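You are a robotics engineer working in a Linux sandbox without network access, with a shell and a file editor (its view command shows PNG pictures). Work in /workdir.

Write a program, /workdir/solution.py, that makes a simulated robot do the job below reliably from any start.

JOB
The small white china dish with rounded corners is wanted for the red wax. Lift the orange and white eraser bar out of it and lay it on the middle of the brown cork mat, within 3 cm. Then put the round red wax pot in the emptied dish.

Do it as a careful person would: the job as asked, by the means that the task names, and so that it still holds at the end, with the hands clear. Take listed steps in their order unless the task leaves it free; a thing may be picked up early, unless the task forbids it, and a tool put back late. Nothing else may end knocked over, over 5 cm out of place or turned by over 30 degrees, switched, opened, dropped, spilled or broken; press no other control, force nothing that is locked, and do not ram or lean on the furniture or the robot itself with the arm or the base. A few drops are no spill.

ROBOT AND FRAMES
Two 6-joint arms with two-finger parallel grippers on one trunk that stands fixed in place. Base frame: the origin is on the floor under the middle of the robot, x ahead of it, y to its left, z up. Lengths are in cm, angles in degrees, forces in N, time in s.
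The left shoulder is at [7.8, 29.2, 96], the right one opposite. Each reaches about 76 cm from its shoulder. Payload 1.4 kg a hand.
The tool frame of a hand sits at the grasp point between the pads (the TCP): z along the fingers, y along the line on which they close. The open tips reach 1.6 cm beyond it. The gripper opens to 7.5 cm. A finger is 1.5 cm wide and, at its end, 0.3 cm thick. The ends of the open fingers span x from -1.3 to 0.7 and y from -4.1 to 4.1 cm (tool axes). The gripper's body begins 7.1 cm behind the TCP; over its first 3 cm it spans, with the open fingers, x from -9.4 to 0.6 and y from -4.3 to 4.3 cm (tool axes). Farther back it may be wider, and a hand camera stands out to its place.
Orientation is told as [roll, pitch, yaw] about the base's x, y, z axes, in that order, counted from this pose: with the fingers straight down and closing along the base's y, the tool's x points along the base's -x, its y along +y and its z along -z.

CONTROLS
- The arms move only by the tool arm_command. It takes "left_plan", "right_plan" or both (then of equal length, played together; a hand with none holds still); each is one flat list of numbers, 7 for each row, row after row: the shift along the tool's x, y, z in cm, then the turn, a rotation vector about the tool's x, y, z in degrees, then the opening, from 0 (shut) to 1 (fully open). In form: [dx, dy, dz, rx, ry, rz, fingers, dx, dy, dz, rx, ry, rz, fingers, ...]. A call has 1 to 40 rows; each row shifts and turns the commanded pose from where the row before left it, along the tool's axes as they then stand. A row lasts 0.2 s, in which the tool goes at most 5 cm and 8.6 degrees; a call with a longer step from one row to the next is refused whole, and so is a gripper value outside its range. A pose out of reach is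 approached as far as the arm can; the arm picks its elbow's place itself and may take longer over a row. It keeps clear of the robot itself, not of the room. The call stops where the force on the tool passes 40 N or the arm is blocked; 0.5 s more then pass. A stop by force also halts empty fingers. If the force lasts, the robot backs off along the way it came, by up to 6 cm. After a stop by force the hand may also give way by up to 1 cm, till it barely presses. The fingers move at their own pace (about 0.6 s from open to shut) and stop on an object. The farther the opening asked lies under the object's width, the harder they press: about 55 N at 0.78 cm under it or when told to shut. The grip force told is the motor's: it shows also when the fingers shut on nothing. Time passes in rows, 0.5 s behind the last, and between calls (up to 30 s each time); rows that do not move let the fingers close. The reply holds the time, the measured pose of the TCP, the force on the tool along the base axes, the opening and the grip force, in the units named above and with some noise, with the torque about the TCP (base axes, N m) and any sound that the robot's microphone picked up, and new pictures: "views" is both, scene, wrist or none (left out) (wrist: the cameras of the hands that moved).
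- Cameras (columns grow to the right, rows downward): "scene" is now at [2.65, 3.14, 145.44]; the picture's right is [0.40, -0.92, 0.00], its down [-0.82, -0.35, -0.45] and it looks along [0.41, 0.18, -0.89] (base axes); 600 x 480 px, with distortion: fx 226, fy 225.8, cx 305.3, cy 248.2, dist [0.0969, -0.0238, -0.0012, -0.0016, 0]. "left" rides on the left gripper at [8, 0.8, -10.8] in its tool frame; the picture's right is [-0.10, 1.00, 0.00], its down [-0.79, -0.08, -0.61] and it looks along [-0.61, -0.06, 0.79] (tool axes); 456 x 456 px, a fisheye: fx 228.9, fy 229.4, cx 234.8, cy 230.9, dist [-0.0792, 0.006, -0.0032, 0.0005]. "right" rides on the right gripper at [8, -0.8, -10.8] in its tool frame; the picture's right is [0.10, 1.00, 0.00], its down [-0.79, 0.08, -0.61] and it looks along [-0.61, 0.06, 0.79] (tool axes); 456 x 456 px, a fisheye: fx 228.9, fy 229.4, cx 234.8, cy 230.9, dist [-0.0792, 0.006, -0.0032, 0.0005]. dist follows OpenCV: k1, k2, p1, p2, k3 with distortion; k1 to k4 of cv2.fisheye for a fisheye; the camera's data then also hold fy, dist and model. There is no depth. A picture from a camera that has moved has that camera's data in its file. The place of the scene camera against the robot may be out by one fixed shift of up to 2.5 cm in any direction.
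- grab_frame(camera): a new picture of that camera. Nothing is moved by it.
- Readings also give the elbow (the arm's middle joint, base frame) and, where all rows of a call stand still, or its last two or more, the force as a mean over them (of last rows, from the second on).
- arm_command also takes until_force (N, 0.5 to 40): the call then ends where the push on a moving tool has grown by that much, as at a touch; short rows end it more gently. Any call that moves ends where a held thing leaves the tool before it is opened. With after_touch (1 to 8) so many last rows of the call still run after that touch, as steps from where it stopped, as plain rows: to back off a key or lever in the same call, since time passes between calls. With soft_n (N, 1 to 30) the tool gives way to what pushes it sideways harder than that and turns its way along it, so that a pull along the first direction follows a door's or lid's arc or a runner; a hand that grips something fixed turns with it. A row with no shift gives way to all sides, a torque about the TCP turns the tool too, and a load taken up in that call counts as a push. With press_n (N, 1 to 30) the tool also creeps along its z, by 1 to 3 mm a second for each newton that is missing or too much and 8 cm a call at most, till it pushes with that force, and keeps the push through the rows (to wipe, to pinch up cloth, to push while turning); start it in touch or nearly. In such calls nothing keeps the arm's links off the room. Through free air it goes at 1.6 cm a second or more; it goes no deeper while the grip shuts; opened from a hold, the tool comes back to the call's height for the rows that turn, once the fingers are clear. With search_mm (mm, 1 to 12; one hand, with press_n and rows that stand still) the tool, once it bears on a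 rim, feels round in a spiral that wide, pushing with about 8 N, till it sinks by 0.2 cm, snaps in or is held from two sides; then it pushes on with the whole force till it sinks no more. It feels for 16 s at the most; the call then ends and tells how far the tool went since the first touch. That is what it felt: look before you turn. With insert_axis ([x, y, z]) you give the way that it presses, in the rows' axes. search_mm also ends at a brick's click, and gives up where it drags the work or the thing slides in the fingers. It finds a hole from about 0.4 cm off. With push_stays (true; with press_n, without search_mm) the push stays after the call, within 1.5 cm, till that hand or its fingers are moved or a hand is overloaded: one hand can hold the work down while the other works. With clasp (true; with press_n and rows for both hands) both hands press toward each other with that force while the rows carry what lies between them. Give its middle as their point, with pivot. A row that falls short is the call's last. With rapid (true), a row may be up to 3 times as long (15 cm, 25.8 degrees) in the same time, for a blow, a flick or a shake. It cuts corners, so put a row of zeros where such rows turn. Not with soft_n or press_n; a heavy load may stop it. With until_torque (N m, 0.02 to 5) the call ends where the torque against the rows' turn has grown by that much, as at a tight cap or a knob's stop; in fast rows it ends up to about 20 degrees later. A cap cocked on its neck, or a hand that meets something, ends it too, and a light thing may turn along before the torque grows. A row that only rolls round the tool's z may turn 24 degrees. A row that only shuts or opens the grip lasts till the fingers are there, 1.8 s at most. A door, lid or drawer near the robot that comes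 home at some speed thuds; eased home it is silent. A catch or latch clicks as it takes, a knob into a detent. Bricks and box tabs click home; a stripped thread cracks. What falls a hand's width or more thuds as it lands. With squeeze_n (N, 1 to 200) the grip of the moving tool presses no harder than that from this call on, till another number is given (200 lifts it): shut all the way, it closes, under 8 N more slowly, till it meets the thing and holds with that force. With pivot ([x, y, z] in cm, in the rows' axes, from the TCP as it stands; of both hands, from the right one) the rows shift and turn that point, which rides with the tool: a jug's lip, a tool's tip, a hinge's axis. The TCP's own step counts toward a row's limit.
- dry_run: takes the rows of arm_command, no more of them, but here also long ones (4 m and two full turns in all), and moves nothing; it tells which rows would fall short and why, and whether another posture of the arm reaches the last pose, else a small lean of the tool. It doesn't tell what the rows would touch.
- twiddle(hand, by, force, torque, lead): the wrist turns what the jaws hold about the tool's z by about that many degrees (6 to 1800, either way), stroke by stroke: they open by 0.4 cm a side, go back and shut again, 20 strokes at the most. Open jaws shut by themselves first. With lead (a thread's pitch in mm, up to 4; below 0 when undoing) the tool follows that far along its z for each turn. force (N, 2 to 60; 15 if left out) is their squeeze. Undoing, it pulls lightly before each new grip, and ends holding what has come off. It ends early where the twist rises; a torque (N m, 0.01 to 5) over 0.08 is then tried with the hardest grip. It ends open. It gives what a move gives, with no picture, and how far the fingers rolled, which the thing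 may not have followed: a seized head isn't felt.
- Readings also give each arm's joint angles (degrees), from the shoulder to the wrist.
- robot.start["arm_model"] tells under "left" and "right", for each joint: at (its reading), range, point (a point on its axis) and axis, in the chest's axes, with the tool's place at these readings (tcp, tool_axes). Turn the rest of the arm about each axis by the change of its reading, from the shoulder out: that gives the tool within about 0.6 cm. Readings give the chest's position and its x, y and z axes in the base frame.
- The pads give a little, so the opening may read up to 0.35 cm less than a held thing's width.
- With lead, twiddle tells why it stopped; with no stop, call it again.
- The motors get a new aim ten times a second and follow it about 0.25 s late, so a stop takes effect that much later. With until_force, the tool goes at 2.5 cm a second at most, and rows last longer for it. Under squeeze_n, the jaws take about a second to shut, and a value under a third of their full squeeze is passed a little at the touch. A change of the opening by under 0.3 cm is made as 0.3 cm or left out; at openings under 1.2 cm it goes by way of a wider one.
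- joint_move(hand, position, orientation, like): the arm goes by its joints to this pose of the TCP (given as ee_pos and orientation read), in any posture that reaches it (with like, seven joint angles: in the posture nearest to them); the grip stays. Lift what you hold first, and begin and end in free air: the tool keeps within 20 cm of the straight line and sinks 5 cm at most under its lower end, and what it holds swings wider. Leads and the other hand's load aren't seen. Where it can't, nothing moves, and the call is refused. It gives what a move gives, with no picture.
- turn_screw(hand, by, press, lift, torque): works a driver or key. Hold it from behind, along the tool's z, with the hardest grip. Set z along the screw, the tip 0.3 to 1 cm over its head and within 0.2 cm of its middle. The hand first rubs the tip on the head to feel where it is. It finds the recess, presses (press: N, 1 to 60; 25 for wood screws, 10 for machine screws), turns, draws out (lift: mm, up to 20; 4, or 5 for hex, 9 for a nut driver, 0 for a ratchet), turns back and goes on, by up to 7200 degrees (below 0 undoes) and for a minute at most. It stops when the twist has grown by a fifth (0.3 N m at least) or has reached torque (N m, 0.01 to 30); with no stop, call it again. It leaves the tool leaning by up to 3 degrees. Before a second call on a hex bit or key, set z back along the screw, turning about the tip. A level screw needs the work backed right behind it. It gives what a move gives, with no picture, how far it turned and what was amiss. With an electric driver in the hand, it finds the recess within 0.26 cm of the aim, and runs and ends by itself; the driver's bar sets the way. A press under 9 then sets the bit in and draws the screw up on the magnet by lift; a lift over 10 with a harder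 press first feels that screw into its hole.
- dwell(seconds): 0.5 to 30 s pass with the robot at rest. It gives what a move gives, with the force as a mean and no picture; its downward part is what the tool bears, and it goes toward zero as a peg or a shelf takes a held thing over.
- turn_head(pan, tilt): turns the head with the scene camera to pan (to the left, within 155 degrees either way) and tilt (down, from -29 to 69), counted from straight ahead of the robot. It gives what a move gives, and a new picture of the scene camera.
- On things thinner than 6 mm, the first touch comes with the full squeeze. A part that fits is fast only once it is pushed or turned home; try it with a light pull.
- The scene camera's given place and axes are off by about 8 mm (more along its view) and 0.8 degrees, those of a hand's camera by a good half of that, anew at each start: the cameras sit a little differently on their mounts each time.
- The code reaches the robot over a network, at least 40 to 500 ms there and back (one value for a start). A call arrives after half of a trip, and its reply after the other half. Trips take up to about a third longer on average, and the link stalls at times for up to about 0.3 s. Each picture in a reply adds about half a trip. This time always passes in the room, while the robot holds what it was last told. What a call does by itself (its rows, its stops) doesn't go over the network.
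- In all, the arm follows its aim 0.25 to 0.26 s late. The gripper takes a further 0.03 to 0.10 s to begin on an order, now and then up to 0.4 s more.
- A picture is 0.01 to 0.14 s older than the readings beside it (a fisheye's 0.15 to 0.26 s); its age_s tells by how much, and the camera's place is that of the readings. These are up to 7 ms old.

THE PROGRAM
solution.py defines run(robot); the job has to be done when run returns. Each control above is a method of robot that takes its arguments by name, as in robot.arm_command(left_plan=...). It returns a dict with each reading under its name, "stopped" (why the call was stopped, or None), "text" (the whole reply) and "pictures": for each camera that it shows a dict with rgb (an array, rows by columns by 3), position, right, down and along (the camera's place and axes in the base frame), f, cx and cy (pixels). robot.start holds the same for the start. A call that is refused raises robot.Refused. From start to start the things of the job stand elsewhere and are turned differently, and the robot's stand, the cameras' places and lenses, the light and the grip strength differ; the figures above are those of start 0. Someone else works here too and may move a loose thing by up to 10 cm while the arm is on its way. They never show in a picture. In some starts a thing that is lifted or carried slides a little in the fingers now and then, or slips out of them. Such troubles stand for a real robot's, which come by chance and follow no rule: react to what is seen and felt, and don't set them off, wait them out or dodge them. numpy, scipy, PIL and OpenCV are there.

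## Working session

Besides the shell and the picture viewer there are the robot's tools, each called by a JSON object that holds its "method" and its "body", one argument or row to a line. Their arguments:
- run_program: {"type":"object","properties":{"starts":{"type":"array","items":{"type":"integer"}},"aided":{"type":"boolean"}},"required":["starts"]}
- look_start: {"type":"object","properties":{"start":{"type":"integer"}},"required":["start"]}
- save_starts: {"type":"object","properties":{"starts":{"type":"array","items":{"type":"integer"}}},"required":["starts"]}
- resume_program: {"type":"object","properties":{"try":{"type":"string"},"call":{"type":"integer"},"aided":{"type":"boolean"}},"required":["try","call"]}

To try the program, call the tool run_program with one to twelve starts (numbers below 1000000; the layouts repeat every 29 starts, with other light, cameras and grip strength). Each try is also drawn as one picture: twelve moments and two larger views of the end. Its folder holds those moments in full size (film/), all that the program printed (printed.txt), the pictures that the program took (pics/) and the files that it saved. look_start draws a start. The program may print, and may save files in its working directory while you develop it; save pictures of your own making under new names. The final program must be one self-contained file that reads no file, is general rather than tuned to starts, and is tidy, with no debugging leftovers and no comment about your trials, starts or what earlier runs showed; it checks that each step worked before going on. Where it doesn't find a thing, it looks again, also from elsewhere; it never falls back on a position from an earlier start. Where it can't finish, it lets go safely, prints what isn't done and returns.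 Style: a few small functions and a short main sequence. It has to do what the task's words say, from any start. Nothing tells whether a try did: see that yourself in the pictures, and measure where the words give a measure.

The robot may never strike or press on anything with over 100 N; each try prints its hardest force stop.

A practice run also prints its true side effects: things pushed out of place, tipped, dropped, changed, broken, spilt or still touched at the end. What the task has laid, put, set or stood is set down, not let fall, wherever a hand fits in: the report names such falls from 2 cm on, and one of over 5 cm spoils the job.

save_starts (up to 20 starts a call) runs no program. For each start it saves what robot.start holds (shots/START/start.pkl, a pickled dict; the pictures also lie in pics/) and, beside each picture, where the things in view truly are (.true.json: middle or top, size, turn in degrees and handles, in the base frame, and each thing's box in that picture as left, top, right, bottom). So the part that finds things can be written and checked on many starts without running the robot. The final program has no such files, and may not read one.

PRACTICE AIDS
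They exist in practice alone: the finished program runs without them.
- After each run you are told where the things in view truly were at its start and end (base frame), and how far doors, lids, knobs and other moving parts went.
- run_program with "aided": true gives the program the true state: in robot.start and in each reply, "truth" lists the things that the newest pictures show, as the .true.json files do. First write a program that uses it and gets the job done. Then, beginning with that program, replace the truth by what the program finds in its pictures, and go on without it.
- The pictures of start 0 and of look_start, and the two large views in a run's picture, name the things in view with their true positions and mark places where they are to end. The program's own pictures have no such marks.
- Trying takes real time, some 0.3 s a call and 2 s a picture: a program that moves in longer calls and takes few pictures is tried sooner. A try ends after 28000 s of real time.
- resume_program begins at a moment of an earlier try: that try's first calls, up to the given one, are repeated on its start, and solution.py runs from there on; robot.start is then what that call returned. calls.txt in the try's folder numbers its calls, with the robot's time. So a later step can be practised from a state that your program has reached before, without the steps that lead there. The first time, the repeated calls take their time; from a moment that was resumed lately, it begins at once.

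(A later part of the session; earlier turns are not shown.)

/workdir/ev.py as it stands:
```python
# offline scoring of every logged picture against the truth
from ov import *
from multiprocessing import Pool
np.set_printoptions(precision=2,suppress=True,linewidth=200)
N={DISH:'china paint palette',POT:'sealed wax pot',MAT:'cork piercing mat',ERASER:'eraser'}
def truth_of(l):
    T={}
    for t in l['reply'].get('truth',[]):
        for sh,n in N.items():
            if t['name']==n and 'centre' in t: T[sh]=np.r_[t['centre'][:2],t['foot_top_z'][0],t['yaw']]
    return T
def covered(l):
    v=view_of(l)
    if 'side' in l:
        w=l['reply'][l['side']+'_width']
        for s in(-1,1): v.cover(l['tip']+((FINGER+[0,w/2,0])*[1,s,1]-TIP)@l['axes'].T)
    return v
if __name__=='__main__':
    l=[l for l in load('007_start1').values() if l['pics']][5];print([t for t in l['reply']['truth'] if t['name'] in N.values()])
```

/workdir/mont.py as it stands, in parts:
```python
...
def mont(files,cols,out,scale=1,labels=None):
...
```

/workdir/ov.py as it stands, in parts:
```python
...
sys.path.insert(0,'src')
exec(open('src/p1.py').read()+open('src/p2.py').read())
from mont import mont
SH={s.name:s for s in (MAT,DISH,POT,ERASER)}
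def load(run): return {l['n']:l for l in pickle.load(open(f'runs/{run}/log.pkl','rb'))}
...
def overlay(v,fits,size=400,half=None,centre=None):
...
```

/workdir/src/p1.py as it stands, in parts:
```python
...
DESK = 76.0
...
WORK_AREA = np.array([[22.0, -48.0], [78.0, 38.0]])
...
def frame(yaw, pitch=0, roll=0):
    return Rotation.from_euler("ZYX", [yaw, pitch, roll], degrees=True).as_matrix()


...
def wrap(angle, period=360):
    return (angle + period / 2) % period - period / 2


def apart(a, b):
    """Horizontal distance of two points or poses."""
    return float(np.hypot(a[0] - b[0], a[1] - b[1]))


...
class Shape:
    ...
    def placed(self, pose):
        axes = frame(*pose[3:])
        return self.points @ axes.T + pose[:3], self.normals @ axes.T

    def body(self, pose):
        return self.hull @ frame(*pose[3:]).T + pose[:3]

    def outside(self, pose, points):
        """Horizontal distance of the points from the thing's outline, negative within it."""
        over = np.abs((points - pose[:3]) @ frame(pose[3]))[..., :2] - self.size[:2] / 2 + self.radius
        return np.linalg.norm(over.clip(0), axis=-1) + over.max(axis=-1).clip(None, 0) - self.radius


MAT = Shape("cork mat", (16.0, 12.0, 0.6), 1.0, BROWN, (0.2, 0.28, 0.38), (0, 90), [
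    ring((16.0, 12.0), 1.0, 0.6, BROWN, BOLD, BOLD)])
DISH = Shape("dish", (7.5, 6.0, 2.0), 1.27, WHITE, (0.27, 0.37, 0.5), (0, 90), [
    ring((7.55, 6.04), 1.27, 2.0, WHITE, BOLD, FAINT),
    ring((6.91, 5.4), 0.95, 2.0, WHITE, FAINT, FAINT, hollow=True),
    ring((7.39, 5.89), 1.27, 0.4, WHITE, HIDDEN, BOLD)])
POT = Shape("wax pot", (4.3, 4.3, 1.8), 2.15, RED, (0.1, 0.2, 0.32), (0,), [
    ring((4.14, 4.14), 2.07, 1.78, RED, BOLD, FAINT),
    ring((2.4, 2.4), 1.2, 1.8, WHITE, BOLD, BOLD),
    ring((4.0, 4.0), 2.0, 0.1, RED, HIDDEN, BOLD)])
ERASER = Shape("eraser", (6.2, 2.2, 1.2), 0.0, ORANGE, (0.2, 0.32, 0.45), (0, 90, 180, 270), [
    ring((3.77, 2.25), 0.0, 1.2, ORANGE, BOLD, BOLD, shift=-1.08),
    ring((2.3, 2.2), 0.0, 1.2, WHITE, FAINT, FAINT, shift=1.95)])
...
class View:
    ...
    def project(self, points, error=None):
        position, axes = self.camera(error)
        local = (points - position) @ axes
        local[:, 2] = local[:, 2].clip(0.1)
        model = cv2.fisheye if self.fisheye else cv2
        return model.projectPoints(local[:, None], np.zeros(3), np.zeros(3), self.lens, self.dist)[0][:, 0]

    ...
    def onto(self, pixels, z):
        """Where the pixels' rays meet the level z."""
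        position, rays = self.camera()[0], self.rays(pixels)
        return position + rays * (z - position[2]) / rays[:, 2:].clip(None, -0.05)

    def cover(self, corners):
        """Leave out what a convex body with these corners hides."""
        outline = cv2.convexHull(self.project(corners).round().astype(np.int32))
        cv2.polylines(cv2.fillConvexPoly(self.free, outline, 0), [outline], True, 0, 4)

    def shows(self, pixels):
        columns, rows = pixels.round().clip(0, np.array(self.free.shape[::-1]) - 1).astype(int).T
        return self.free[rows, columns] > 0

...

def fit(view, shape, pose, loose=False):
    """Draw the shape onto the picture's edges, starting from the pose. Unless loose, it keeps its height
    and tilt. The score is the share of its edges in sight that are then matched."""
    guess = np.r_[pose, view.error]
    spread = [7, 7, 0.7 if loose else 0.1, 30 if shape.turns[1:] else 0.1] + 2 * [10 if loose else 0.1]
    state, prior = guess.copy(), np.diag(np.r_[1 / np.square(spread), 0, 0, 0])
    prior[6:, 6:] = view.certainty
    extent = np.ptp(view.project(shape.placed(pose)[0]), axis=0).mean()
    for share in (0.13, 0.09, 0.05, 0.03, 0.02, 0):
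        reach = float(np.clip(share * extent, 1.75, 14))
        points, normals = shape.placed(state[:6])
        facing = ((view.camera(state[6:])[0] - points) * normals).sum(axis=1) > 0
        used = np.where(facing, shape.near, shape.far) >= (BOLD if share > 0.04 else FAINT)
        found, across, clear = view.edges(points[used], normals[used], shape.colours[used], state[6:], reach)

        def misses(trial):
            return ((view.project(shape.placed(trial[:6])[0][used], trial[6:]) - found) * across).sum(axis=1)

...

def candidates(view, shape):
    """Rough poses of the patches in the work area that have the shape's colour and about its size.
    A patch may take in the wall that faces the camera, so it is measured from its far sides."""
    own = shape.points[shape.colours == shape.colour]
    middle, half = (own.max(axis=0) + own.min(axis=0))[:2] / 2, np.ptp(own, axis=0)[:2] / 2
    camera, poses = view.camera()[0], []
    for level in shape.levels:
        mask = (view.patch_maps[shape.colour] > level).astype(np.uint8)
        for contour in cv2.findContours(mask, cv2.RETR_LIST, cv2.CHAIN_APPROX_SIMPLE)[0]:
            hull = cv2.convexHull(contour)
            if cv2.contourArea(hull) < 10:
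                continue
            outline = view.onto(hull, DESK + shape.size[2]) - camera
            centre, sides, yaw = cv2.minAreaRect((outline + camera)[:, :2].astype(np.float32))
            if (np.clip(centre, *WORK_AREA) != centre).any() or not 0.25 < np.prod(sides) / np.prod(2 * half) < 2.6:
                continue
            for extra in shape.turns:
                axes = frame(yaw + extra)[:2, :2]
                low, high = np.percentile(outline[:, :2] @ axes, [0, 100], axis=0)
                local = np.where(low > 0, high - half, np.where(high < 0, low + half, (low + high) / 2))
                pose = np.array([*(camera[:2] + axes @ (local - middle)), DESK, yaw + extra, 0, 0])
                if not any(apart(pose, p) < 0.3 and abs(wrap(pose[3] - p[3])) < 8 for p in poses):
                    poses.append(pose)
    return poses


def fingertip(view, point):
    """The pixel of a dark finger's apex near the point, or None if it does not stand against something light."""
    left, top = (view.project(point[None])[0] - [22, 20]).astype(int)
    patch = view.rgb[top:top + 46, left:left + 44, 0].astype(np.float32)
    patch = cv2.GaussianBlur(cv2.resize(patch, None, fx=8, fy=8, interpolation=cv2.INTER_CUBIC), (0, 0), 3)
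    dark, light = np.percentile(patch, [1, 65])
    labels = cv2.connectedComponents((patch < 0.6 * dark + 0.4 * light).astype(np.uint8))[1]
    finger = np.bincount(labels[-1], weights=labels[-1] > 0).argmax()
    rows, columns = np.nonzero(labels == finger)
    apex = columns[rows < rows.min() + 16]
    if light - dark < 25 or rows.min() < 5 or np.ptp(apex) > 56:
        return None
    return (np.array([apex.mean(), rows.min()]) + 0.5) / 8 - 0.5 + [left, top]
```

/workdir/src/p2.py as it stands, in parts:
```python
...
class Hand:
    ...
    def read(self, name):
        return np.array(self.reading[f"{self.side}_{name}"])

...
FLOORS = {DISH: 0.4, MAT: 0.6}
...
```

```bash
cd /workdir && nproc && cat > bench.py <<'E'
# cold-start finder benchmark on all logged pictures
import os;os.environ['OMP_NUM_THREADS']=os.environ['OPENBLAS_NUM_THREADS']='1'
from ev import *
cv2.setNumThreads(1)
def rest(T,sh,p):
    fl=[z for b,z in FLOORS.items() if sh not in FLOORS and b in T and sh in T and b.outside(np.r_[T[b],0,0],T[sh][:3])<0 and apart(p,T[sh])<4]
    return np.r_[p[:2],DESK+max(fl,default=0),p[3],0,0]
def job(run):
    out=[]
    for n,l in load(run).items():
        if not l['pics']: continue
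        T=truth_of(l);v=covered(l);v.error=np.zeros(3);scene='side' not in l
        held=l.get('load');held=held and held[0]
        if held and len(l['load'][1])==6: v.cover(SH[held].body(l['load'][1]))
        for sh in (MAT,DISH,ERASER,POT):
            if sh.name==held or sh not in T: continue
            tp=np.r_[T[sh],0,0];px=v.project(sh.placed(tp)[0]);d=np.linalg.norm(tp[:3]-v.position)
            front=((tp[:3]-v.position)@v.axes)[2]/d>0.45
            vis=v.shows(px).mean() if front else 0
            F=best_fits(v,sh,[rest(T,sh,p) for p in candidates(v,sh)]) if 'best_fits' in globals() else [fit(v,sh,rest(T,sh,p)) for p in candidates(v,sh)]
            per={MAT:180,DISH:180,ERASER:360,POT:1e-3}[sh]
            ok=[apart(f.pose,tp)<(5 if scene else 3.2) and (sh is POT or abs(wrap(f.pose[3]-tp[3],per))<13) for f in F]
            good=max([f.score for f,o in zip(F,ok) if o],default=0);bad=max([f.score for f,o in zip(F,ok) if not o],default=0)
            far=max([f.score for f in F if apart(f.pose,tp)>6],default=0)
            hz=v.position[2]-DESK
            out.append(dict(run=run,n=n,sh=sh.name,good=good,bad=bad,far=far,vis=vis,scene=scene,hz=hz,d=d,near=scene or apart(tp,l['tip'])<10,held=bool(held),tz=0 if scene else l['tip'][2]-DESK))
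    return out
if __name__=='__main__':
    runs=[d[5:] for p in (sys.argv[1:] or ['006','007','008']) for d in sorted(glob.glob(f'runs/{p}_start*'))]
    R=sum(Pool().map(job,runs,1),[]);pickle.dump(R,open('bench.pkl','wb'))
    for name in SH:
        for kind,sel in (('scene',lambda r:r['scene']),('near hi',lambda r:not r['scene'] and r['near'] and r['tz']>2),('near lo',lambda r:not r['scene'] and r['near'] and r['tz']<=2),('far',lambda r:not r['near'] and r['vis']>.9 and r['d']<30 and r['tz']>2)):
            S=[r for r in R if r['sh']==name and sel(r)]
            if not S: continue
            g,b,f=[np.array([r[k] for r in S]) for k in ('good','bad','far')]
            print(f"{name:9s}{kind:8s}{len(S):4d} good",np.percentile(g,[0,2,10,50]),'bad',np.percentile(b,[50,90,100]),'far',np.percentile(f,[90,100]),'lost',(g<=b).sum(),'close',(g<=b+.1).sum())
E
time python bench.py
```

```text
2
cork mat scene     20 good [1. 1. 1. 1.] bad [0.48 0.5  0.52] far [0.48 0.48] lost 0 close 0
cork mat near hi  142 good [0.   0.   0.54 0.99] bad [0.54 0.66 0.84] far [0.64 0.84] lost 15 close 20
cork mat near lo   18 good [0.   0.18 0.53 0.97] bad [0.49 0.64 0.78] far [0.64 0.78] lost 3 close 3
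cork mat far       12 good [0.  0.  0.  0.6] bad [0.6  0.67 0.71] far [0.53 0.68] lost 6 close 9
dish     scene      9 good [0.67 0.67 0.67 0.71] bad [0.34 0.4  0.43] far [0.34 0.36] lost 0 close 0
dish     near hi  205 good [0.   0.28 0.71 0.91] bad [0.44 0.65 0.76] far [0.4  0.67] lost 10 close 17
dish     near lo   44 good [0.   0.   0.   0.57] bad [0.37 0.55 0.67] far [0.44 0.5 ] lost 14 close 21
dish     far       55 good [0.62 0.72 0.78 0.96] bad [0.43 0.58 0.67] far [0.36 0.51] lost 0 close 0
wax pot  scene     21 good [0.07 0.07 0.45 0.64] bad [0.14 0.3  0.43] far [0.3  0.43] lost 1 close 2
wax pot  near hi  200 good [0.   0.   0.   0.74] bad [0.07 0.27 0.52] far [0.27 0.52] lost 35 close 36
wax pot  near lo   35 good [0.03 0.06 0.49 0.61] bad [0.11 0.37 0.42] far [0.37 0.42] lost 1 close 4
wax pot  far       30 good [0.58 0.6  0.66 0.77] bad [0.12 0.17 0.34] far [0.16 0.21] lost 0 close 0
eraser   scene     21 good [0.93 0.94 0.98 0.99] bad [0.66 0.7  0.77] far [0.38 0.47] lost 0 close 0
eraser   near hi  133 good [0. 0. 0. 1.] bad [0.61 0.68 0.72] far [0.24 0.46] lost 32 close 32
eraser   near lo   29 good [0.48 0.6  0.77 0.9 ] bad [0.61 0.7  0.71] far [0.14 0.22] lost 1 close 1
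eraser   far      125 good [0.   0.   0.   0.89] bad [0.53 0.63 0.83] far [0.32 0.54] lost 40 close 42
real	1m51.930s
user	3m34.500s
sys	0m0.477s
```

```bash
cd /workdir && cat > fails.py <<'E'
from ev import *
R=pickle.load(open('bench.pkl','rb'));name=[n for n in SH if sys.argv[1] in n][0]
C={}
S=[r for r in R if r['sh']==name and (r['scene'] or r['near'] or (r['vis']>.9 and r['d']<30)) and r['good']<=r['bad']+float(sys.argv[2]) and (r['scene'] or r['tz']>2)]
for r in S:
    L=C.setdefault(r['run'],None) or C.__setitem__(r['run'],load(r['run'])) or C[r['run']]
    l=L[r['n']];print(r['run'][:3]+':'+r['run'][9:],r['n'],l['where'][:22],'g %.2f b %.2f vis %.2f d %.0f tz %.1f'%(r['good'],r['bad'],r['vis'],r['d'],r['tz']),'w',l['reply'].get(l.get('side','')+'_width'),'z',truth_of(l)[SH[name]][2])
E
python fails.py mat 0.1; python fails.py dish 0.1;  python fails.py pot 0.1 | awk '$NF<77.5' ; python fails.py eraser 0.1 | awk '$NF<77.5'|head -50
```

```text
006:8 37 carry_out>put>steer>ai g 0.00 b 0.57 vis 0.95 d 18 tz 5.1 w 2.1 z 76.0
007:10 37 carry_out>put>steer>ai g 0.56 b 0.62 vis 1.00 d 18 tz 6.0 w 2.11 z 76.0
007:11 37 carry_out>put>steer>ai g 0.00 b 0.46 vis 0.95 d 19 tz 5.8 w 2.15 z 76.0
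007:3 8 gauge>sight>look g 0.68 b 0.60 vis 0.88 d 23 tz 5.2 w 3.81 z 76.0
007:5 41 carry_out>put>steer>ai g 0.00 b 0.49 vis 1.00 d 17 tz 5.7 w 2.11 z 76.0
007:6 5 gauge>sight>look g 0.72 b 0.68 vis 0.82 d 26 tz 8.4 w 3.8 z 76.0
007:6 7 gauge>sight>look g 0.00 b 0.39 vis 0.88 d 20 tz 5.8 w 3.8 z 76.0
007:7 42 carry_out>put>steer>ai g 0.00 b 0.58 vis 1.00 d 17 tz 5.7 w 2.1 z 76.0
007:7 44 carry_out>put>steer>ai g 0.00 b 0.59 vis 1.00 d 17 tz 4.9 w 2.1 z 76.0
007:9 15 gauge>sight>look g 0.54 b 0.56 vis 0.70 d 25 tz 7.8 w 3.8 z 76.0
007:9 43 carry_out>put>steer>ai g 0.00 b 0.53 vis 1.00 d 16 tz 4.4 w 2.15 z 76.0
008:12 8 calibrate>look g 0.00 b 0.65 vis 0.85 d 23 tz 6.2 w 3.81 z 76.0
008:12 39 calibrate>look g 0.71 b 0.69 vis 0.80 d 22 tz 5.6 w 3.81 z 76.0
008:12 68 put>steer>aim>sight>lo g 0.00 b 0.73 vis 0.93 d 17 tz 4.4 w 2.11 z 76.0
008:12 70 put>steer>aim>sight>lo g 0.00 b 0.66 vis 0.93 d 17 tz 4.4 w 2.11 z 76.0
008:12 74 put>steer>aim>sight>lo g 0.00 b 0.65 vis 0.88 d 16 tz 3.0 w 2.11 z 76.0
008:12 88 put>sight>look g 0.64 b 0.58 vis 1.00 d 19 tz 7.7 w 3.01 z 76.0
008:6 17 calibrate>look g 0.64 b 0.60 vis 0.85 d 23 tz 5.4 w 3.8 z 76.0
008:7 57 put>steer>aim>sight>lo g 0.00 b 0.52 vis 0.95 d 17 tz 5.7 w 2.12 z 76.0
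008:7 59 put>steer>aim>sight>lo g 0.00 b 0.61 vis 0.95 d 17 tz 5.3 w 2.12 z 76.0
008:7 102 put>steer>aim>sight>lo g 0.69 b 0.61 vis 1.00 d 28 tz 4.7 w 4.2 z 76.0
008:7 117 put>search>sight>look g 0.65 b 0.57 vis 0.95 d 27 tz 3.8 w 4.2 z 76.0
008:7 121 put>steer>aim>sight>lo g 0.00 b 0.59 vis 1.00 d 27 tz 3.8 w 4.2 z 76.0
008:7 125 put>steer>aim>sight>lo g 0.46 b 0.63 vis 0.97 d 27 tz 3.0 w 4.2 z 76.0
008:7 133 put>search>sight>look g 0.57 b 0.63 vis 1.00 d 27 tz 4.0 w 4.2 z 76.0
008:7 135 put>steer>aim>sight>lo g 0.57 b 0.59 vis 1.00 d 27 tz 3.9 w 4.2 z 76.0
008:7 137 put>steer>aim>sight>lo g 0.63 b 0.55 vis 1.00 d 27 tz 3.9 w 4.2 z 76.0
008:7 141 put>steer>aim>sight>lo g 0.00 b 0.71 vis 0.95 d 27 tz 3.0 w 4.2 z 76.0
008:7 149 put>search>sight>look g 0.00 b 0.60 vis 1.00 d 27 tz 3.8 w 4.2 z 76.0
006:8 56 carry_out>pick>steer>a g 0.32 b 0.75 vis 0.81 d 22 tz 3.8 w 6.21 z 76.0
006:8 58 carry_out>pick>steer>a g 0.30 b 0.67 vis 0.71 d 21 tz 2.6 w 6.21 z 76.0
007:5 78 carry_out>pick>steer>a g 0.24 b 0.25 vis 0.80 d 22 tz 4.3 w 6.21 z 76.0
007:5 80 carry_out>pick>steer>a g 0.16 b 0.28 vis 0.71 d 22 tz 2.7 w 6.21 z 76.0
007:9 73 carry_out>pick>steer>a g 0.70 b 0.65 vis 0.57 d 20 tz 2.6 w 6.24 z 76.0
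008:12 46 sight>look g 0.73 b 0.65 vis 1.00 d 18 tz 9.0 w 3.39 z 76.0
008:12 47 pick>steer>aim>sight>l g 0.74 b 0.66 vis 1.00 d 18 tz 8.3 w 3.39 z 76.0
008:12 49 pick>steer>aim>sight>l g 0.71 b 0.67 vis 1.00 d 20 tz 7.2 w 3.39 z 76.0
008:12 54 pick>steer>aim>sight>l g 0.64 b 0.67 vis 1.00 d 18 tz 5.5 w 3.39 z 76.0
008:12 58 pick>steer>aim>sight>l g 0.57 b 0.59 vis 0.98 d 17 tz 3.3 w 3.39 z 76.0
008:12 99 pick>steer>aim>sight>l g 0.00 b 0.70 vis 0.85 d 24 tz 5.0 w 6.21 z 76.0
008:12 103 pick>steer>aim>sight>l g 0.67 b 0.70 vis 0.68 d 22 tz 2.8 w 6.21 z 76.0
008:12 121 put>steer>aim>sight>lo g 0.00 b 0.40 vis 0.72 d 17 tz 2.8 w 4.19 z 76.0
008:14 33 pick>steer>aim>sight>l g 0.66 b 0.63 vis 1.00 d 21 tz 8.0 w 3.4 z 76.0
008:14 38 pick>steer>aim>sight>l g 0.64 b 0.64 vis 1.00 d 19 tz 5.4 w 3.4 z 76.0
008:14 88 pick>steer>aim>sight>l g 0.28 b 0.66 vis 0.79 d 21 tz 2.7 w 6.2 z 76.0
008:15 97 put>steer>aim>sight>lo g 0.44 b 0.41 vis 0.90 d 16 tz 4.7 w 4.23 z 76.0
007:9 3 survey g 0.07 b 0.08 vis 1.00 d 90 tz 0.0 w None z 76.0
007:9 4 survey g 0.08 b 0.03 vis 1.00 d 91 tz 0.0 w None z 76.0
008:15 38 pick>steer>aim>sight>l g 0.00 b 0.08 vis 1.00 d 23 tz 8.1 w 3.39 z 76.0
006:8 70 carry_out>put>steer>ai g 0.00 b 0.01 vis 1.00 d 28 tz 2.8 w 4.2 z 76.6
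006:8 72 carry_out>put>steer>ai g 0.00 b 0.01 vis 1.00 d 28 tz 3.1 w 4.2 z 76.6
007:1 7 gauge>sight>look g 0.28 b 0.39 vis 1.00 d 22 tz 5.0 w 3.81 z 76.4
007:11 8 gauge>sight>look g 0.49 b 0.50 vis 1.00 d 23 tz 5.2 w 3.8 z 76.4
007:2 7 gauge>sight>look g 0.00 b 0.00 vis 1.00 d 21 tz 5.1 w 3.8 z 76.4
007:3 82 carry_out>put>steer>ai g 0.00 b 0.27 vis 1.00 d 29 tz 4.6 w 4.22 z 76.6
007:3 84 carry_out>put>steer>ai g 0.00 b 0.32 vis 1.00 d 29 tz 4.3 w 4.22 z 76.6
007:3 86 carry_out>put>steer>ai g 0.00 b 0.24 vis 1.00 d 28 tz 4.6 w 4.22 z 76.6
007:3 88 carry_out>put>steer>ai g 0.00 b 0.04 vis 1.00 d 28 tz 3.4 w 4.22 z 76.6
007:4 7 gauge>sight>look g 0.53 b 0.44 vis 1.00 d 20 tz 4.9 w 3.8 z 76.4
007:4 75 carry_out>put>steer>ai g 0.00 b 0.23 vis 1.00 d 29 tz 5.1 w 4.22 z 76.6
007:4 77 carry_out>put>steer>ai g 0.00 b 0.02 vis 1.00 d 28 tz 4.7 w 4.22 z 76.6
007:4 79 carry_out>put>steer>ai g 0.00 b 0.20 vis 1.00 d 28 tz 4.2 w 4.22 z 76.6
007:4 89 carry_out>put>sight>lo g 0.00 b 0.19 vis 1.00 d 29 tz 6.4 w 5.02 z 76.6
007:5 7 gauge>sight>look g 0.00 b 0.00 vis 1.00 d 23 tz 5.3 w 3.79 z 76.4
007:7 8 gauge>sight>look g 0.00 b 0.00 vis 1.00 d 23 tz 5.2 w 3.8 z 76.4
007:7 108 carry_out>put>steer>ai g 0.00 b 0.00 vis 1.00 d 28 tz 3.2 w 4.2 z 76.6
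007:7 114 carry_out>put>steer>ai g 0.00 b 0.00 vis 1.00 d 28 tz 3.5 w 4.2 z 76.6
007:9 9 gauge>sight>look g 0.00 b 0.00 vis 1.00 d 22 tz 5.2 w 3.8 z 76.4
008:13 18 calibrate>look g 0.00 b 0.00 vis 1.00 d 22 tz 5.4 w 3.8 z 76.4
008:14 16 calibrate>look g 0.36 b 0.44 vis 1.00 d 21 tz 5.0 w 3.8 z 76.4
008:15 17 calibrate>look g 0.00 b 0.00 vis 1.00 d 22 tz 5.5 w 3.8 z 76.4
008:15 104 put>steer>aim>sight>lo g 0.00 b 0.00 vis 1.00 d 28 tz 3.0 w 4.23 z 76.6
008:15 112 put>search>sight>look g 0.00 b 0.00 vis 1.00 d 28 tz 3.8 w 4.23 z 76.6
008:15 131 put>steer>aim>sight>lo g 0.00 b 0.00 vis 1.00 d 28 tz 3.2 w 4.23 z 76.6
008:15 140 put>search>sight>look g 0.00 b 0.00 vis 1.00 d 28 tz 4.0 w 4.23 z 76.6
008:15 149 put>steer>aim>sight>lo g 0.00 b 0.00 vis 1.00 d 28 tz 3.2 w 4.23 z 76.6
008:6 17 calibrate>look g 0.00 b 0.00 vis 1.00 d 23 tz 5.4 w 3.8 z 76.4
008:6 114 put>steer>aim>sight>lo g 0.00 b 0.21 vis 1.00 d 30 tz 4.3 w 4.2 z 76.6
008:7 9 calibrate>look g 0.00 b 0.00 vis 1.00 d 24 tz 6.1 w 3.8 z 76.4
008:7 17 calibrate>look g 0.43 b 0.42 vis 1.00 d 22 tz 5.4 w 3.8 z 76.4
008:7 102 put>steer>aim>sight>lo g 0.00 b 0.00 vis 1.00 d 29 tz 4.7 w 4.2 z 76.6
008:7 109 put>steer>aim>sight>lo g 0.00 b 0.00 vis 1.00 d 29 tz 3.0 w 4.2 z 76.6
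008:7 117 put>search>sight>look g 0.00 b 0.00 vis 1.00 d 29 tz 3.8 w 4.2 z 76.6
008:7 119 put>steer>aim>sight>lo g 0.00 b 0.00 vis 1.00 d 29 tz 3.6 w 4.2 z 76.6
008:7 121 put>steer>aim>sight>lo g 0.00 b 0.00 vis 1.00 d 29 tz 3.8 w 4.2 z 76.6
008:7 125 put>steer>aim>sight>lo g 0.00 b 0.00 vis 1.00 d 28 tz 3.0 w 4.2 z 76.6
008:7 133 put>search>sight>look g 0.00 b 0.00 vis 1.00 d 29 tz 4.0 w 4.2 z 76.6
008:7 135 put>steer>aim>sight>lo g 0.00 b 0.00 vis 1.00 d 29 tz 3.9 w 4.2 z 76.6
008:7 137 put>steer>aim>sight>lo g 0.00 b 0.00 vis 1.00 d 29 tz 3.9 w 4.2 z 76.6
008:7 141 put>steer>aim>sight>lo g 0.00 b 0.00 vis 1.00 d 29 tz 3.0 w 4.2 z 76.6
008:7 149 put>search>sight>look g 0.00 b 0.00 vis 1.00 d 29 tz 3.8 w 4.2 z 76.6
```

```bash
cd /workdir && python - <<'E'
import re
s=open('bench.py').read()
s=s.replace("        for sh in (MAT,DISH,ERASER,POT):\n            if sh.name==held or sh not in T: continue",
"        for sh in (MAT,DISH,ERASER,POT):\n            if sh.name==held or sh not in T or T[sh][2]>76.7 or not any(k in sh.name for k in os.environ.get('ONLY','mat,dish,pot,eraser').split(',')): continue")
s=s.replace("            F=best_fits","            if not scene and (apart(tp,l['tip'])>10 or l['tip'][2]<78) and not os.environ.get('ALL'): continue\n            F=best_fits")
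s=s.replace("def rest(T","if os.environ.get('VAR'):\n    import ev,ov;exec(open(os.environ['VAR']).read(),ov.__dict__);from ov import *\ndef rest(T")
open('bench.py','w').write(s)
E
cat > vA.py <<'E'
def colour_maps(rgb):
    r, g, b = np.moveaxis(cv2.GaussianBlur(rgb.astype(np.float32), (0, 0), 0.6), 2, 0)
    white, red = np.minimum(np.minimum(r, g), b), r - g - (g - b).clip(0)
    orange = np.minimum(r - g, 3 * (g - b))
    brown = cv2.morphologyEx(np.minimum(r, 4 * (r - b)), cv2.MORPH_CLOSE, np.ones((5, 5)))
    return (white, red, orange, brown), (white / 255, red / (r + g + 40), orange / (g + 70), brown / 255)
E
export ONLY=mat,dish; time python bench.py; VAR=vA.py ONLY=mat python bench.py
```

```text
cork mat scene     20 good [1. 1. 1. 1.] bad [0.48 0.5  0.52] far [0.48 0.48] lost 0 close 0
cork mat near hi  142 good [0.   0.   0.54 0.99] bad [0.54 0.66 0.84] far [0.64 0.84] lost 15 close 20
dish     scene      9 good [0.67 0.67 0.67 0.71] bad [0.34 0.4  0.43] far [0.34 0.36] lost 0 close 0
dish     near hi  205 good [0.   0.28 0.71 0.91] bad [0.44 0.65 0.76] far [0.4  0.67] lost 10 close 17
cork mat scene     20 good [0.   0.38 1.   1.  ] bad [0.46 0.46 0.47] far [0.45 0.46] lost 1 close 1
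cork mat near hi  142 good [0.  0.  0.5 1. ] bad [0.51 0.62 0.82] far [0.61 0.82] lost 14 close 19
real	0m37.987s
user	1m9.451s
sys	0m0.445s
```

```bash
cd /workdir && cat > worst.py <<'E'
from bench import *
name=[n for n in SH if sys.argv[1] in n][0];sh=SH[name];key=sys.argv[2]
R=[r for r in pickle.load(open('bench.pkl','rb')) if r['sh']==name]
R.sort(key=(lambda r:-r['far']) if key=='far' else (lambda r:-r['bad']) if key=='bad' else (lambda r:r['good']-r['bad']))
seen={};ims=[];lab=[]
for r in R:
    seen[r['run']]=seen.get(r['run'],0)+1
    if seen[r['run']]>1: continue
    l=load(r['run'])[r['n']];T=truth_of(l);v=covered(l);v.error=np.zeros(3)
    if l.get('load') and len(l['load'][1])==6: v.cover(SH[l['load'][0]].body(l['load'][1]))
    C=[rest(T,sh,p) for p in candidates(v,sh)]
    F=best_fits(v,sh,C) if 'best_fits' in globals() else [fit(v,sh,p) for p in C]
    if key=='far': F=[f for f in F if apart(f.pose,T[sh])>6]
    if key=='bad': F=[f for f in F if abs(f.score-r['bad'])<1e-6]
    if not F: ims.append(v.rgb[...,::-1].copy());lab.append(f"{r['run']}:{r['n']} none");continue
    f=max(F,key=lambda f:f.score);ims.append(overlay(v,[(name,f)],456,228,(228,228)));lab.append(f"{r['run']}:{r['n']} {f.score:.2f} g{r['good']:.2f}")
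    print(lab[-1],f.pose[:4],f.error,T[sh])
    if len(ims)==8: break
mont(ims,4,'v/o.png',labels=lab)
E
VAR=vA.py python worst.py mat bad
```

```text
008_start15:9 0.82 g1.00 [ 70.61  17.44  76.   130.75] [-0.22 -0.    0.68] [ 44.2  11.7  76.  -45. ]
006_start8:15 0.79 g1.00 [ 36.99 -11.86  76.01  45.56] [-0.65  0.27  0.64] [ 47.7  15.2  76.  -45. ]
008_start12:31 0.77 g1.00 [ 34.92 -22.63  76.    38.77] [-0.12  0.36  0.75] [ 44.2  11.7  76.  -45. ]
006_start0:14 0.75 g1.00 [ 33.06 -12.13  76.01  43.47] [-0.42  1.36  0.9 ] [ 44.2  18.7  76.  -45. ]
008_start6:9 0.72 g0.80 [44.41 16.83 75.99 44.17] [0.71 2.5  0.8 ] [ 44.2  11.7  76.  -45. ]
007_start6:5 0.68 g0.76 [45.38 16.4  75.99 43.78] [ 0.48  1.71 -1.68] [ 44.2  11.7  76.  -45. ]
008_start13:28 0.66 g1.00 [ 31.61 -14.22  76.01  46.39] [-0.55 -1.    0.51] [ 44.2  11.7  76.  -45. ]
007_start7:5 0.63 g0.97 [74.46  6.8  76.   47.61] [-0.19 -0.46 -1.95] [ 47.7   8.1  76.  -45. ]
```

View /workdir/v/o.png

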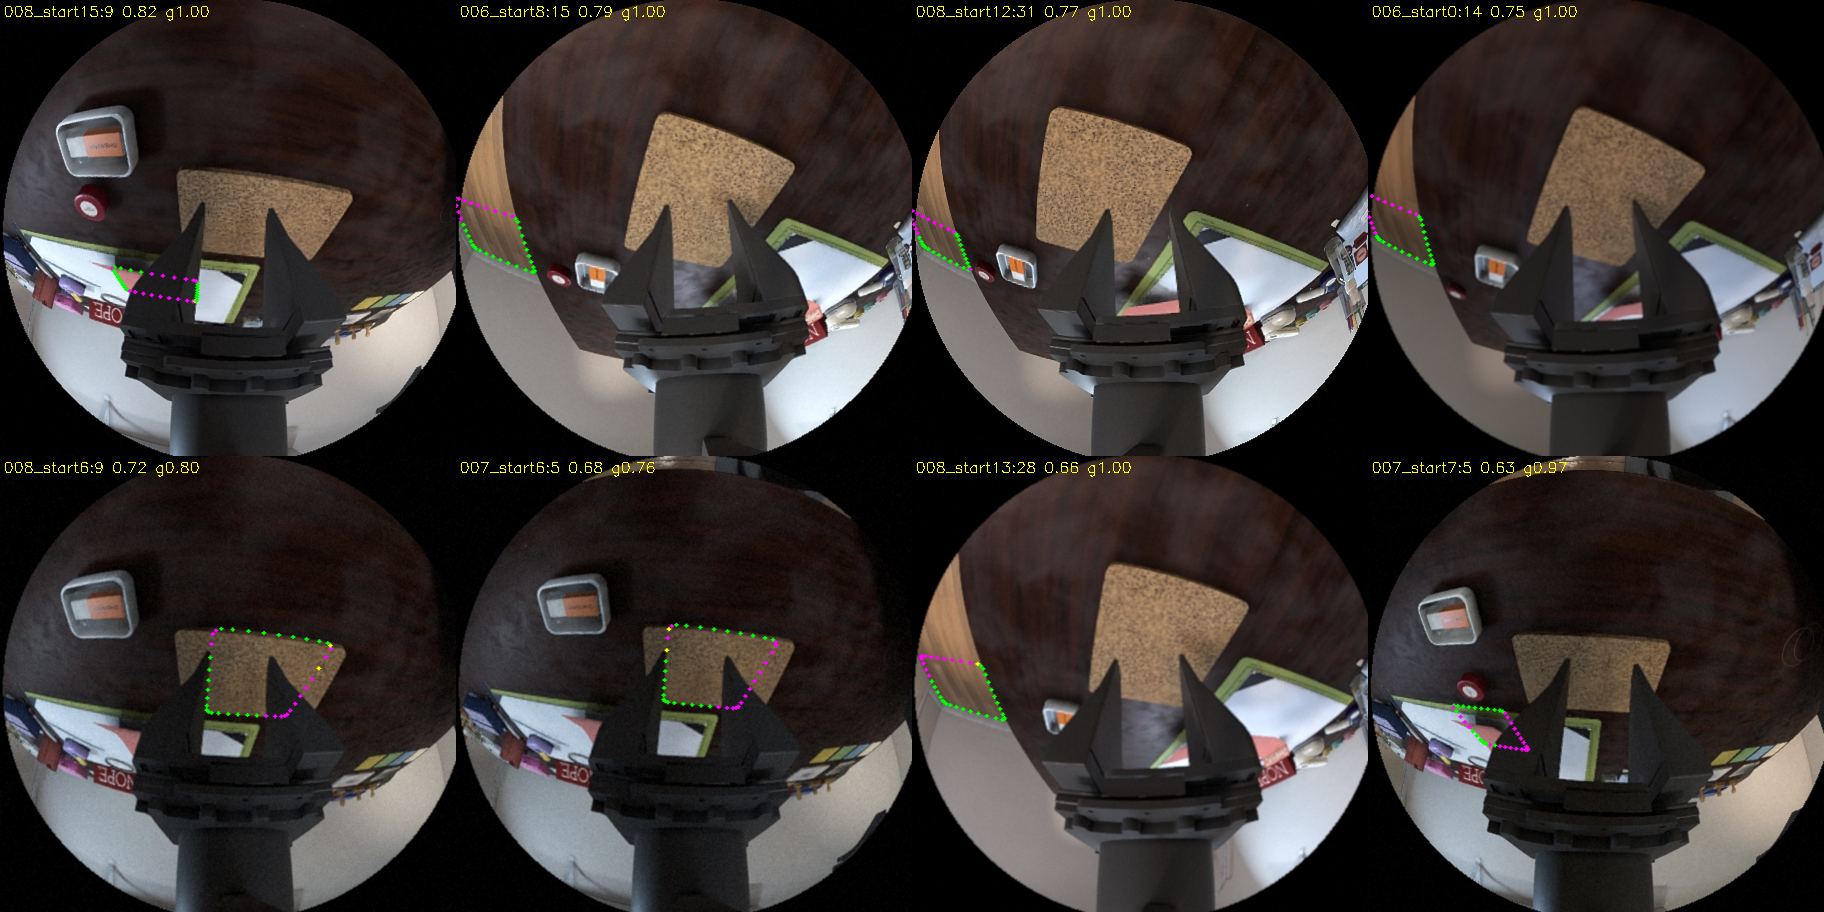

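```bash
cd /workdir && python - <<'E'
s=open('src/p1.py').read()
fit=s[s.index('def fit('):s.index('def candidates(')]
cand=s[s.index('def candidates('):s.index('def fingertip(')]
open('vB.py','w').write(fit.replace("(0.13, 0.09, 0.05, 0.03, 0.02, 0)","(0.22, 0.14, 0.09, 0.05, 0.03, 0.02, 0)").replace("1.75, 14)","1.75, 30)"))
# image-space centring
c2=cand.replace("""                if not any(""","""                for _ in range(2):
                    box = view.project(shape.body(pose) if shape in (DISH, POT, MAT) else own @ frame(*pose[3:]).T + pose[:3])
                    a, b = view.onto([(hull.min(axis=0) + hull.max(axis=0))[0] / 2, (box.min(axis=0) + box.max(axis=0)) / 2], DESK + shape.size[2])
                    pose[:3] += a - b
                if not any(""")
open('vC.py','w').write(c2)
open('vBC.py','w').write(open('vB.py').read()+c2)
open('vD.py','w').write('''
def best_fits(v,sh,C):
    out=[]
    for p in C:
        f=fit(v,sh,p)
        if 0.2<f.score<0.9:
            e=v.error;v.error=f.error;g=fit(v,sh,f.pose);v.error=e
            f=max(f,g,key=lambda f:f.score)
        out.append(f)
    return out
''')
E
export ONLY=mat,dish; for v in B C BC D; do echo $v; VAR=v$v.py python bench.py; done
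```

```text
B
cork mat scene     20 good [1. 1. 1. 1.] bad [0.57 0.62 0.64] far [0.48 0.53] lost 0 close 0
cork mat near hi  142 good [0.   0.   0.92 1.  ] bad [0.59 0.7  0.88] far [0.69 0.85] lost 11 close 12
dish     scene      9 good [0.69 0.69 0.7  0.73] bad [0.43 0.47 0.5 ] far [0.34 0.43] lost 0 close 0
dish     near hi  205 good [0.   0.28 0.65 0.85] bad [0.46 0.68 0.77] far [0.4  0.54] lost 13 close 22
C
cork mat scene     20 good [1. 1. 1. 1.] bad [0.48 0.58 0.62] far [0.53 0.62] lost 0 close 0
cork mat near hi  142 good [0.   0.84 0.94 1.  ] bad [0.53 0.64 0.79] far [0.52 0.79] lost 1 close 1
dish     scene      9 good [0.69 0.7  0.71 0.74] bad [0.47 0.49 0.54] far [0.28 0.33] lost 0 close 0
dish     near hi  205 good [0.   0.   0.39 0.76] bad [0.49 0.64 0.79] far [0.4  0.58] lost 34 close 53
BC
cork mat scene     20 good [1. 1. 1. 1.] bad [0.58 0.63 0.64] far [0.6  0.63] lost 0 close 0
cork mat near hi  142 good [0.   0.9  0.94 1.  ] bad [0.6  0.71 0.86] far [0.58 0.83] lost 1 close 1
dish     scene      9 good [0.69 0.7  0.72 0.74] bad [0.47 0.52 0.57] far [0.28 0.31] lost 0 close 0
dish     near hi  205 good [0.   0.   0.37 0.75] bad [0.48 0.65 0.76] far [0.44 0.59] lost 40 close 53
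D
cork mat scene     20 good [1. 1. 1. 1.] bad [0.48 0.5  0.52] far [0.49 0.49] lost 0 close 0
cork mat near hi  142 good [0.   0.   0.65 1.  ] bad [0.56 0.7  0.88] far [0.68 0.84] lost 17 close 19
dish     scene      9 good [0.7  0.7  0.71 0.76] bad [0.41 0.46 0.49] far [0.46 0.49] lost 0 close 0
dish     near hi  205 good [0.16 0.45 0.73 0.92] bad [0.49 0.69 0.83] far [0.41 0.67] lost 8 close 15
```

```bash
cd /workdir && ONLY=dish python bench.py >/dev/null; sed -i 's/if seen\[r\[.run.\]\]>1/if seen[r["run"]]>2/; s/lab.append(f"{r\[.run.\]}:{r\[.n.\]} {f.score/lab.append(f"{r["run"][2:]}:{r["n"]} {f.score/' worst.py; sed -i 's/overlay(v,\[(name,f)\],456,228,(228,228))/overlay(v,[(name,f)],456)/' worst.py; sed -i 's/r\["run"\]\[2:\]/r['"'run'"'][2:]/; s/{r\["n"\]}/{r['"'n'"']}/' worst.py;  python worst.py dish lost
```

```text
8_start12:99 0.70 g0.00 [49.19 -1.99 75.99 46.38] [ 0.57  1.52 -2.44] [ 48.4  -5.3  76.  -45. ]
6_start8:56 0.75 g0.32 [53.02 -0.09 76.01 46.09] [-0.33  2.13 -1.53] [ 51.6  -1.4  76.  -44. ]
8_start12:121 0.40 g0.00 [ 63.3   17.69  76.   132.72] [0.01 0.24 0.1 ] [ 48.4  -5.3  76.  -45. ]
8_start14:88 0.66 g0.28 [48.8  -2.86 75.99 48.49] [ 0.35  1.45 -2.49] [ 48.4  -5.3  76.  -45. ]
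6_start8:58 0.67 g0.30 [52.39 -0.79 76.01 46.45] [-0.67  1.59 -1.78] [ 51.6  -1.4  76.  -44. ]
7_start5:80 0.28 g0.16 [48.    5.58 76.   38.24] [-0.19  0.31  0.41] [ 51.9  -9.   76.  -45. ]
7_start5:78 0.25 g0.24 [60.26 14.52 76.   40.85] [-0.12 -0.69 -0.35] [ 51.9  -9.   76.  -45. ]
8_start14:38 0.64 g0.64 [ 49.38  -6.87  76.01 136.29] [-0.66 -2.15 -7.01] [ 48.4  -5.3  76.  -45. ]
```

View /workdir/v/o.png

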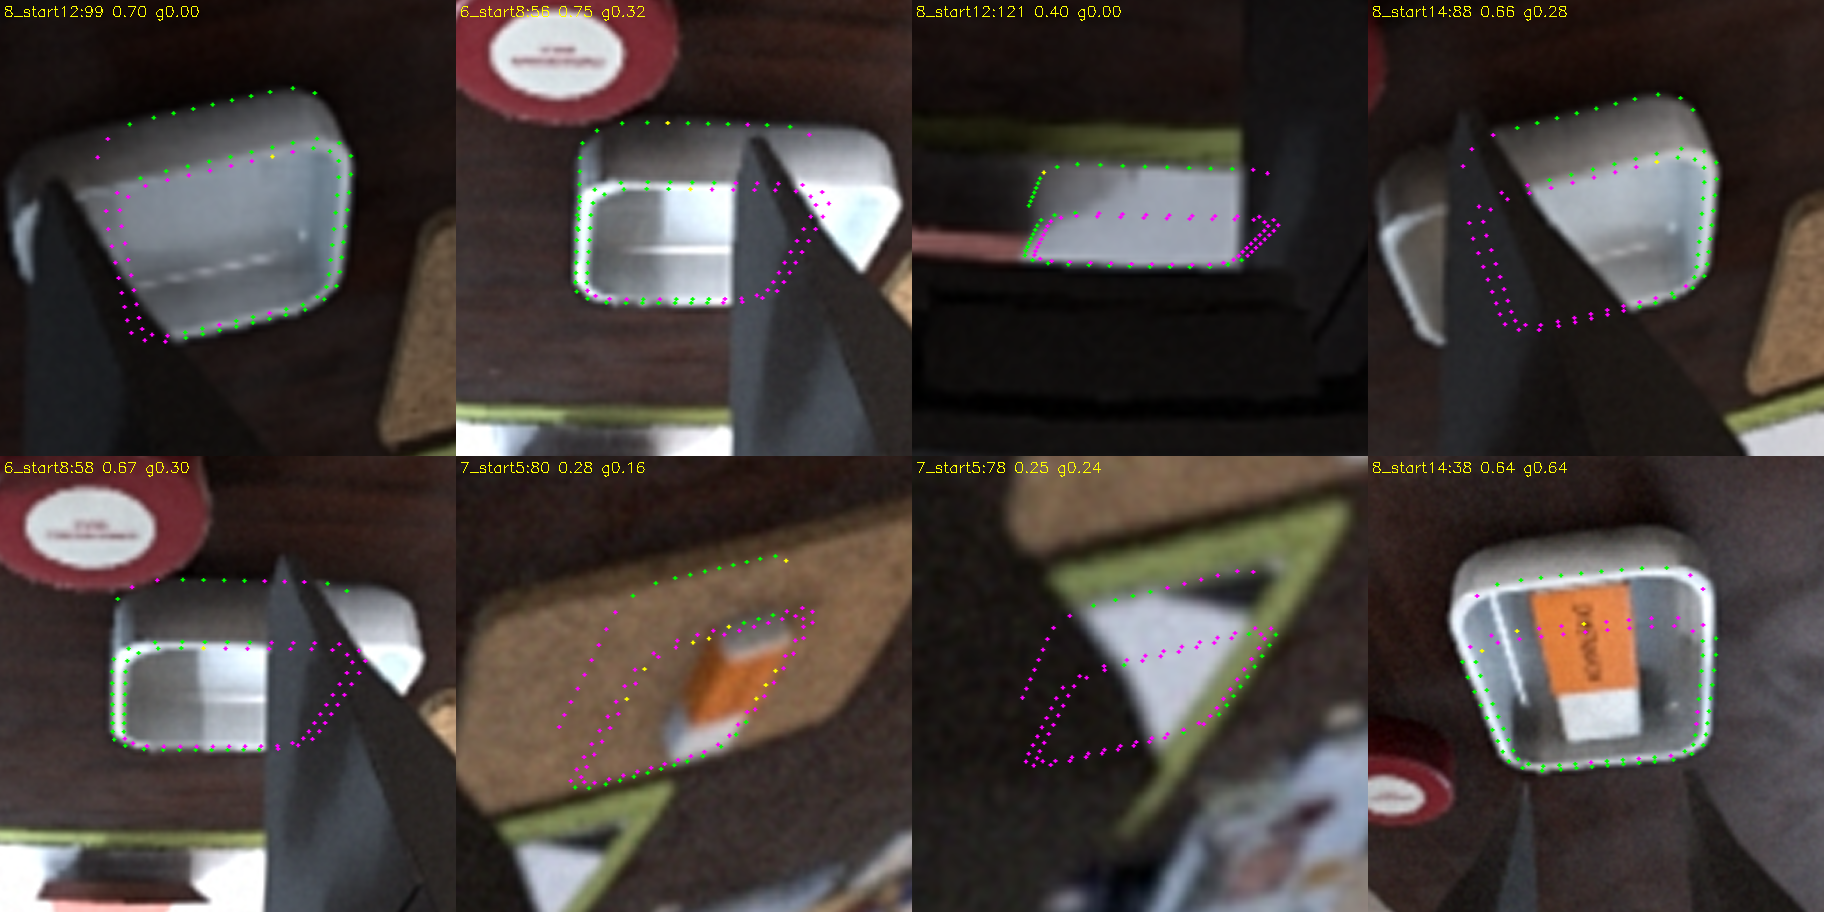

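```bash
cd /workdir && cat > vE.py <<'E'
def candidates(view, shape):
    """Rough poses of the patches in the work area that have the shape's colour and about its size.
    A patch may be the thing's top alone or take in its walls, so both are laid over it."""
    own, level = shape.points[shape.colours == shape.colour], DESK + shape.size[2]
    parts = own[own[:, 2] > 0.9 * shape.size[2]], own
    poses = []
    for threshold in shape.levels:
        mask = (view.patch_maps[shape.colour] > threshold).astype(np.uint8)
        for contour in cv2.findContours(mask, cv2.RETR_LIST, cv2.CHAIN_APPROX_SIMPLE)[0]:
            hull = cv2.convexHull(contour)[:, 0]
            if cv2.contourArea(hull) < 10:
                continue
            centre, sides, yaw = cv2.minAreaRect(view.onto(hull, level)[:, :2].astype(np.float32))
            if (np.clip(centre, *WORK_AREA) != centre).any() or not 0.25 < np.prod(sides) / np.ptp(own, axis=0)[:2].prod() < 2.6:
                continue
            for extra in shape.turns:
              for part in parts:
                pose = np.array([*centre, DESK, yaw + extra, 0, 0])
                for _ in range(2):
                    drawn = view.project(part @ frame(pose[3]).T + pose[:3])
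                    seen, laid = view.onto([(px.min(axis=0) + px.max(axis=0)) / 2 for px in (hull, drawn)], level)
                    pose[:3] += seen - laid
                if not any(apart(pose, p) < 0.3 and abs(wrap(pose[3] - p[3])) < 8 for p in poses):
                    poses.append(pose)
    return poses
E
unset ONLY; echo base; python bench.py;  echo E; time VAR=vE.py python bench.py
```

```text
base
cork mat scene     20 good [1. 1. 1. 1.] bad [0.48 0.5  0.52] far [0.48 0.48] lost 0 close 0
cork mat near hi  142 good [0.   0.   0.54 0.99] bad [0.54 0.66 0.84] far [0.64 0.84] lost 15 close 20
dish     scene      9 good [0.67 0.67 0.67 0.71] bad [0.34 0.4  0.43] far [0.34 0.36] lost 0 close 0
dish     near hi  205 good [0.   0.28 0.71 0.91] bad [0.44 0.65 0.76] far [0.4  0.67] lost 10 close 17
wax pot  scene     21 good [0.07 0.07 0.45 0.64] bad [0.14 0.3  0.43] far [0.3  0.43] lost 1 close 2
wax pot  near hi  162 good [0.   0.47 0.67 0.76] bad [0.05 0.18 0.48] far [0.17 0.48] lost 1 close 1
eraser   scene     21 good [0.93 0.94 0.98 0.99] bad [0.66 0.7  0.77] far [0.38 0.47] lost 0 close 0
eraser   near hi  100 good [0.88 0.93 0.98 1.  ] bad [0.63 0.69 0.72] far [0.18 0.41] lost 0 close 0
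E
cork mat scene     20 good [1. 1. 1. 1.] bad [0.47 0.58 0.61] far [0.53 0.61] lost 0 close 0
cork mat near hi  142 good [0.   0.92 0.94 1.  ] bad [0.54 0.66 0.79] far [0.55 0.79] lost 1 close 1
dish     scene      9 good [0.69 0.69 0.71 0.73] bad [0.48 0.54 0.55] far [0.29 0.35] lost 0 close 0
dish     near hi  205 good [0.18 0.66 0.73 0.94] bad [0.53 0.7  0.78] far [0.43 0.55] lost 5 close 7
wax pot  scene     21 good [0.45 0.45 0.48 0.63] bad [0.16 0.36 0.46] far [0.36 0.46] lost 0 close 0
wax pot  near hi  162 good [0.42 0.53 0.67 0.76] bad [0.09 0.39 0.62] far [0.38 0.62] lost 0 close 0
eraser   scene     21 good [0.91 0.92 0.95 0.99] bad [0.66 0.7  0.78] far [0.38 0.39] lost 0 close 0
eraser   near hi  100 good [0.88 0.91 0.97 1.  ] bad [0.62 0.68 0.72] far [0.19 0.43] lost 0 close 0
real	0m53.810s
user	1m42.819s
sys	0m0.276s
```

```bash
cd /workdir && export VAR=vE.py; python worst.py pot far; cp v/o.png v/o1.png; python worst.py pot lost; python -c "
import cv2,numpy as np
cv2.imwrite('v/o.png',cv2.resize(np.vstack([cv2.imread('v/o1.png'),cv2.imread('v/o.png')]),None,fx=.75,fy=.75))"
```

```text
8_start12:58 0.62 g0.82 [ 50.52 -27.89  75.98  26.82] [ 1.15 -4.3  -0.36] [  47.2  -14.6   76.  -167. ]
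8_start12:49 0.54 g0.83 [ 49.53 -24.39  75.98  46.49] [ 0.9  -5.22 -0.79] [  47.2  -14.6   76.  -167. ]
8_start14:31 0.54 g0.86 [ 48.95 -20.9   75.98  33.39] [ 0.95 -4.26 -1.49] [  46.5  -13.6   76.  -140. ]
7_start5:63 0.50 g0.82 [68.97  7.43 76.   41.3 ] [ 0.11  0.79 -0.54] [ 52.  -19.7  76.  103. ]
8_start14:30 0.49 g0.86 [ 48.83 -20.72  75.98  88.52] [ 0.99 -3.93 -1.18] [  46.5  -13.6   76.  -140. ]
7_start11:60 0.48 g0.82 [75.52 16.67 76.   61.  ] [ 0.03 -0.84  0.17] [ 63.7 -35.5  76.  161. ]
6_start8:27 0.48 g0.86 [ 54.32 -17.98  75.97   0.91] [ 1.54 -6.42 -2.55] [ 49.9  -9.   76.  -44. ]
7_start5:3 0.46 g0.63 [ 54.34 -11.38  76.    38.02] [ 0.36  0.   -0.02] [ 52.  -19.7  76.  103. ]
7_start5:3 0.63 g0.63 [ 54.32 -23.05  76.    23.77] [-0.31  0.03  0.06] [ 52.  -19.7  76.  103. ]
8_start12:58 0.82 g0.82 [ 46.66 -15.82  76.01  14.29] [-0.64  2.03  2.36] [  47.2  -14.6   76.  -167. ]
7_start1:3 0.57 g0.57 [ 54.58 -12.4   76.    82.74] [-0.3   0.02  0.08] [ 56.5 -12.8  76.  -58. ]
8_start12:49 0.83 g0.83 [ 46.74 -15.83  76.01  27.19] [-0.65  1.92  1.73] [  47.2  -14.6   76.  -167. ]
7_start2:55 0.71 g0.71 [ 58.38 -15.68  76.    34.02] [-0.1   0.69  0.2 ] [ 58.3 -15.8  76.  -74. ]
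7_start2:57 0.68 g0.68 [ 58.39 -15.51  76.    45.13] [-0.05  1.12  0.5 ] [ 58.3 -15.8  76.  -74. ]
7_start9:3 0.45 g0.45 [ 58.41 -18.52  76.     6.99] [-0.44  0.03  0.08] [ 58.5 -17.   76.  -64. ]
8_start14:31 0.86 g0.86 [ 46.2  -14.13  76.01  89.5 ] [-0.67  2.68 -0.35] [  46.5  -13.6   76.  -140. ]
```

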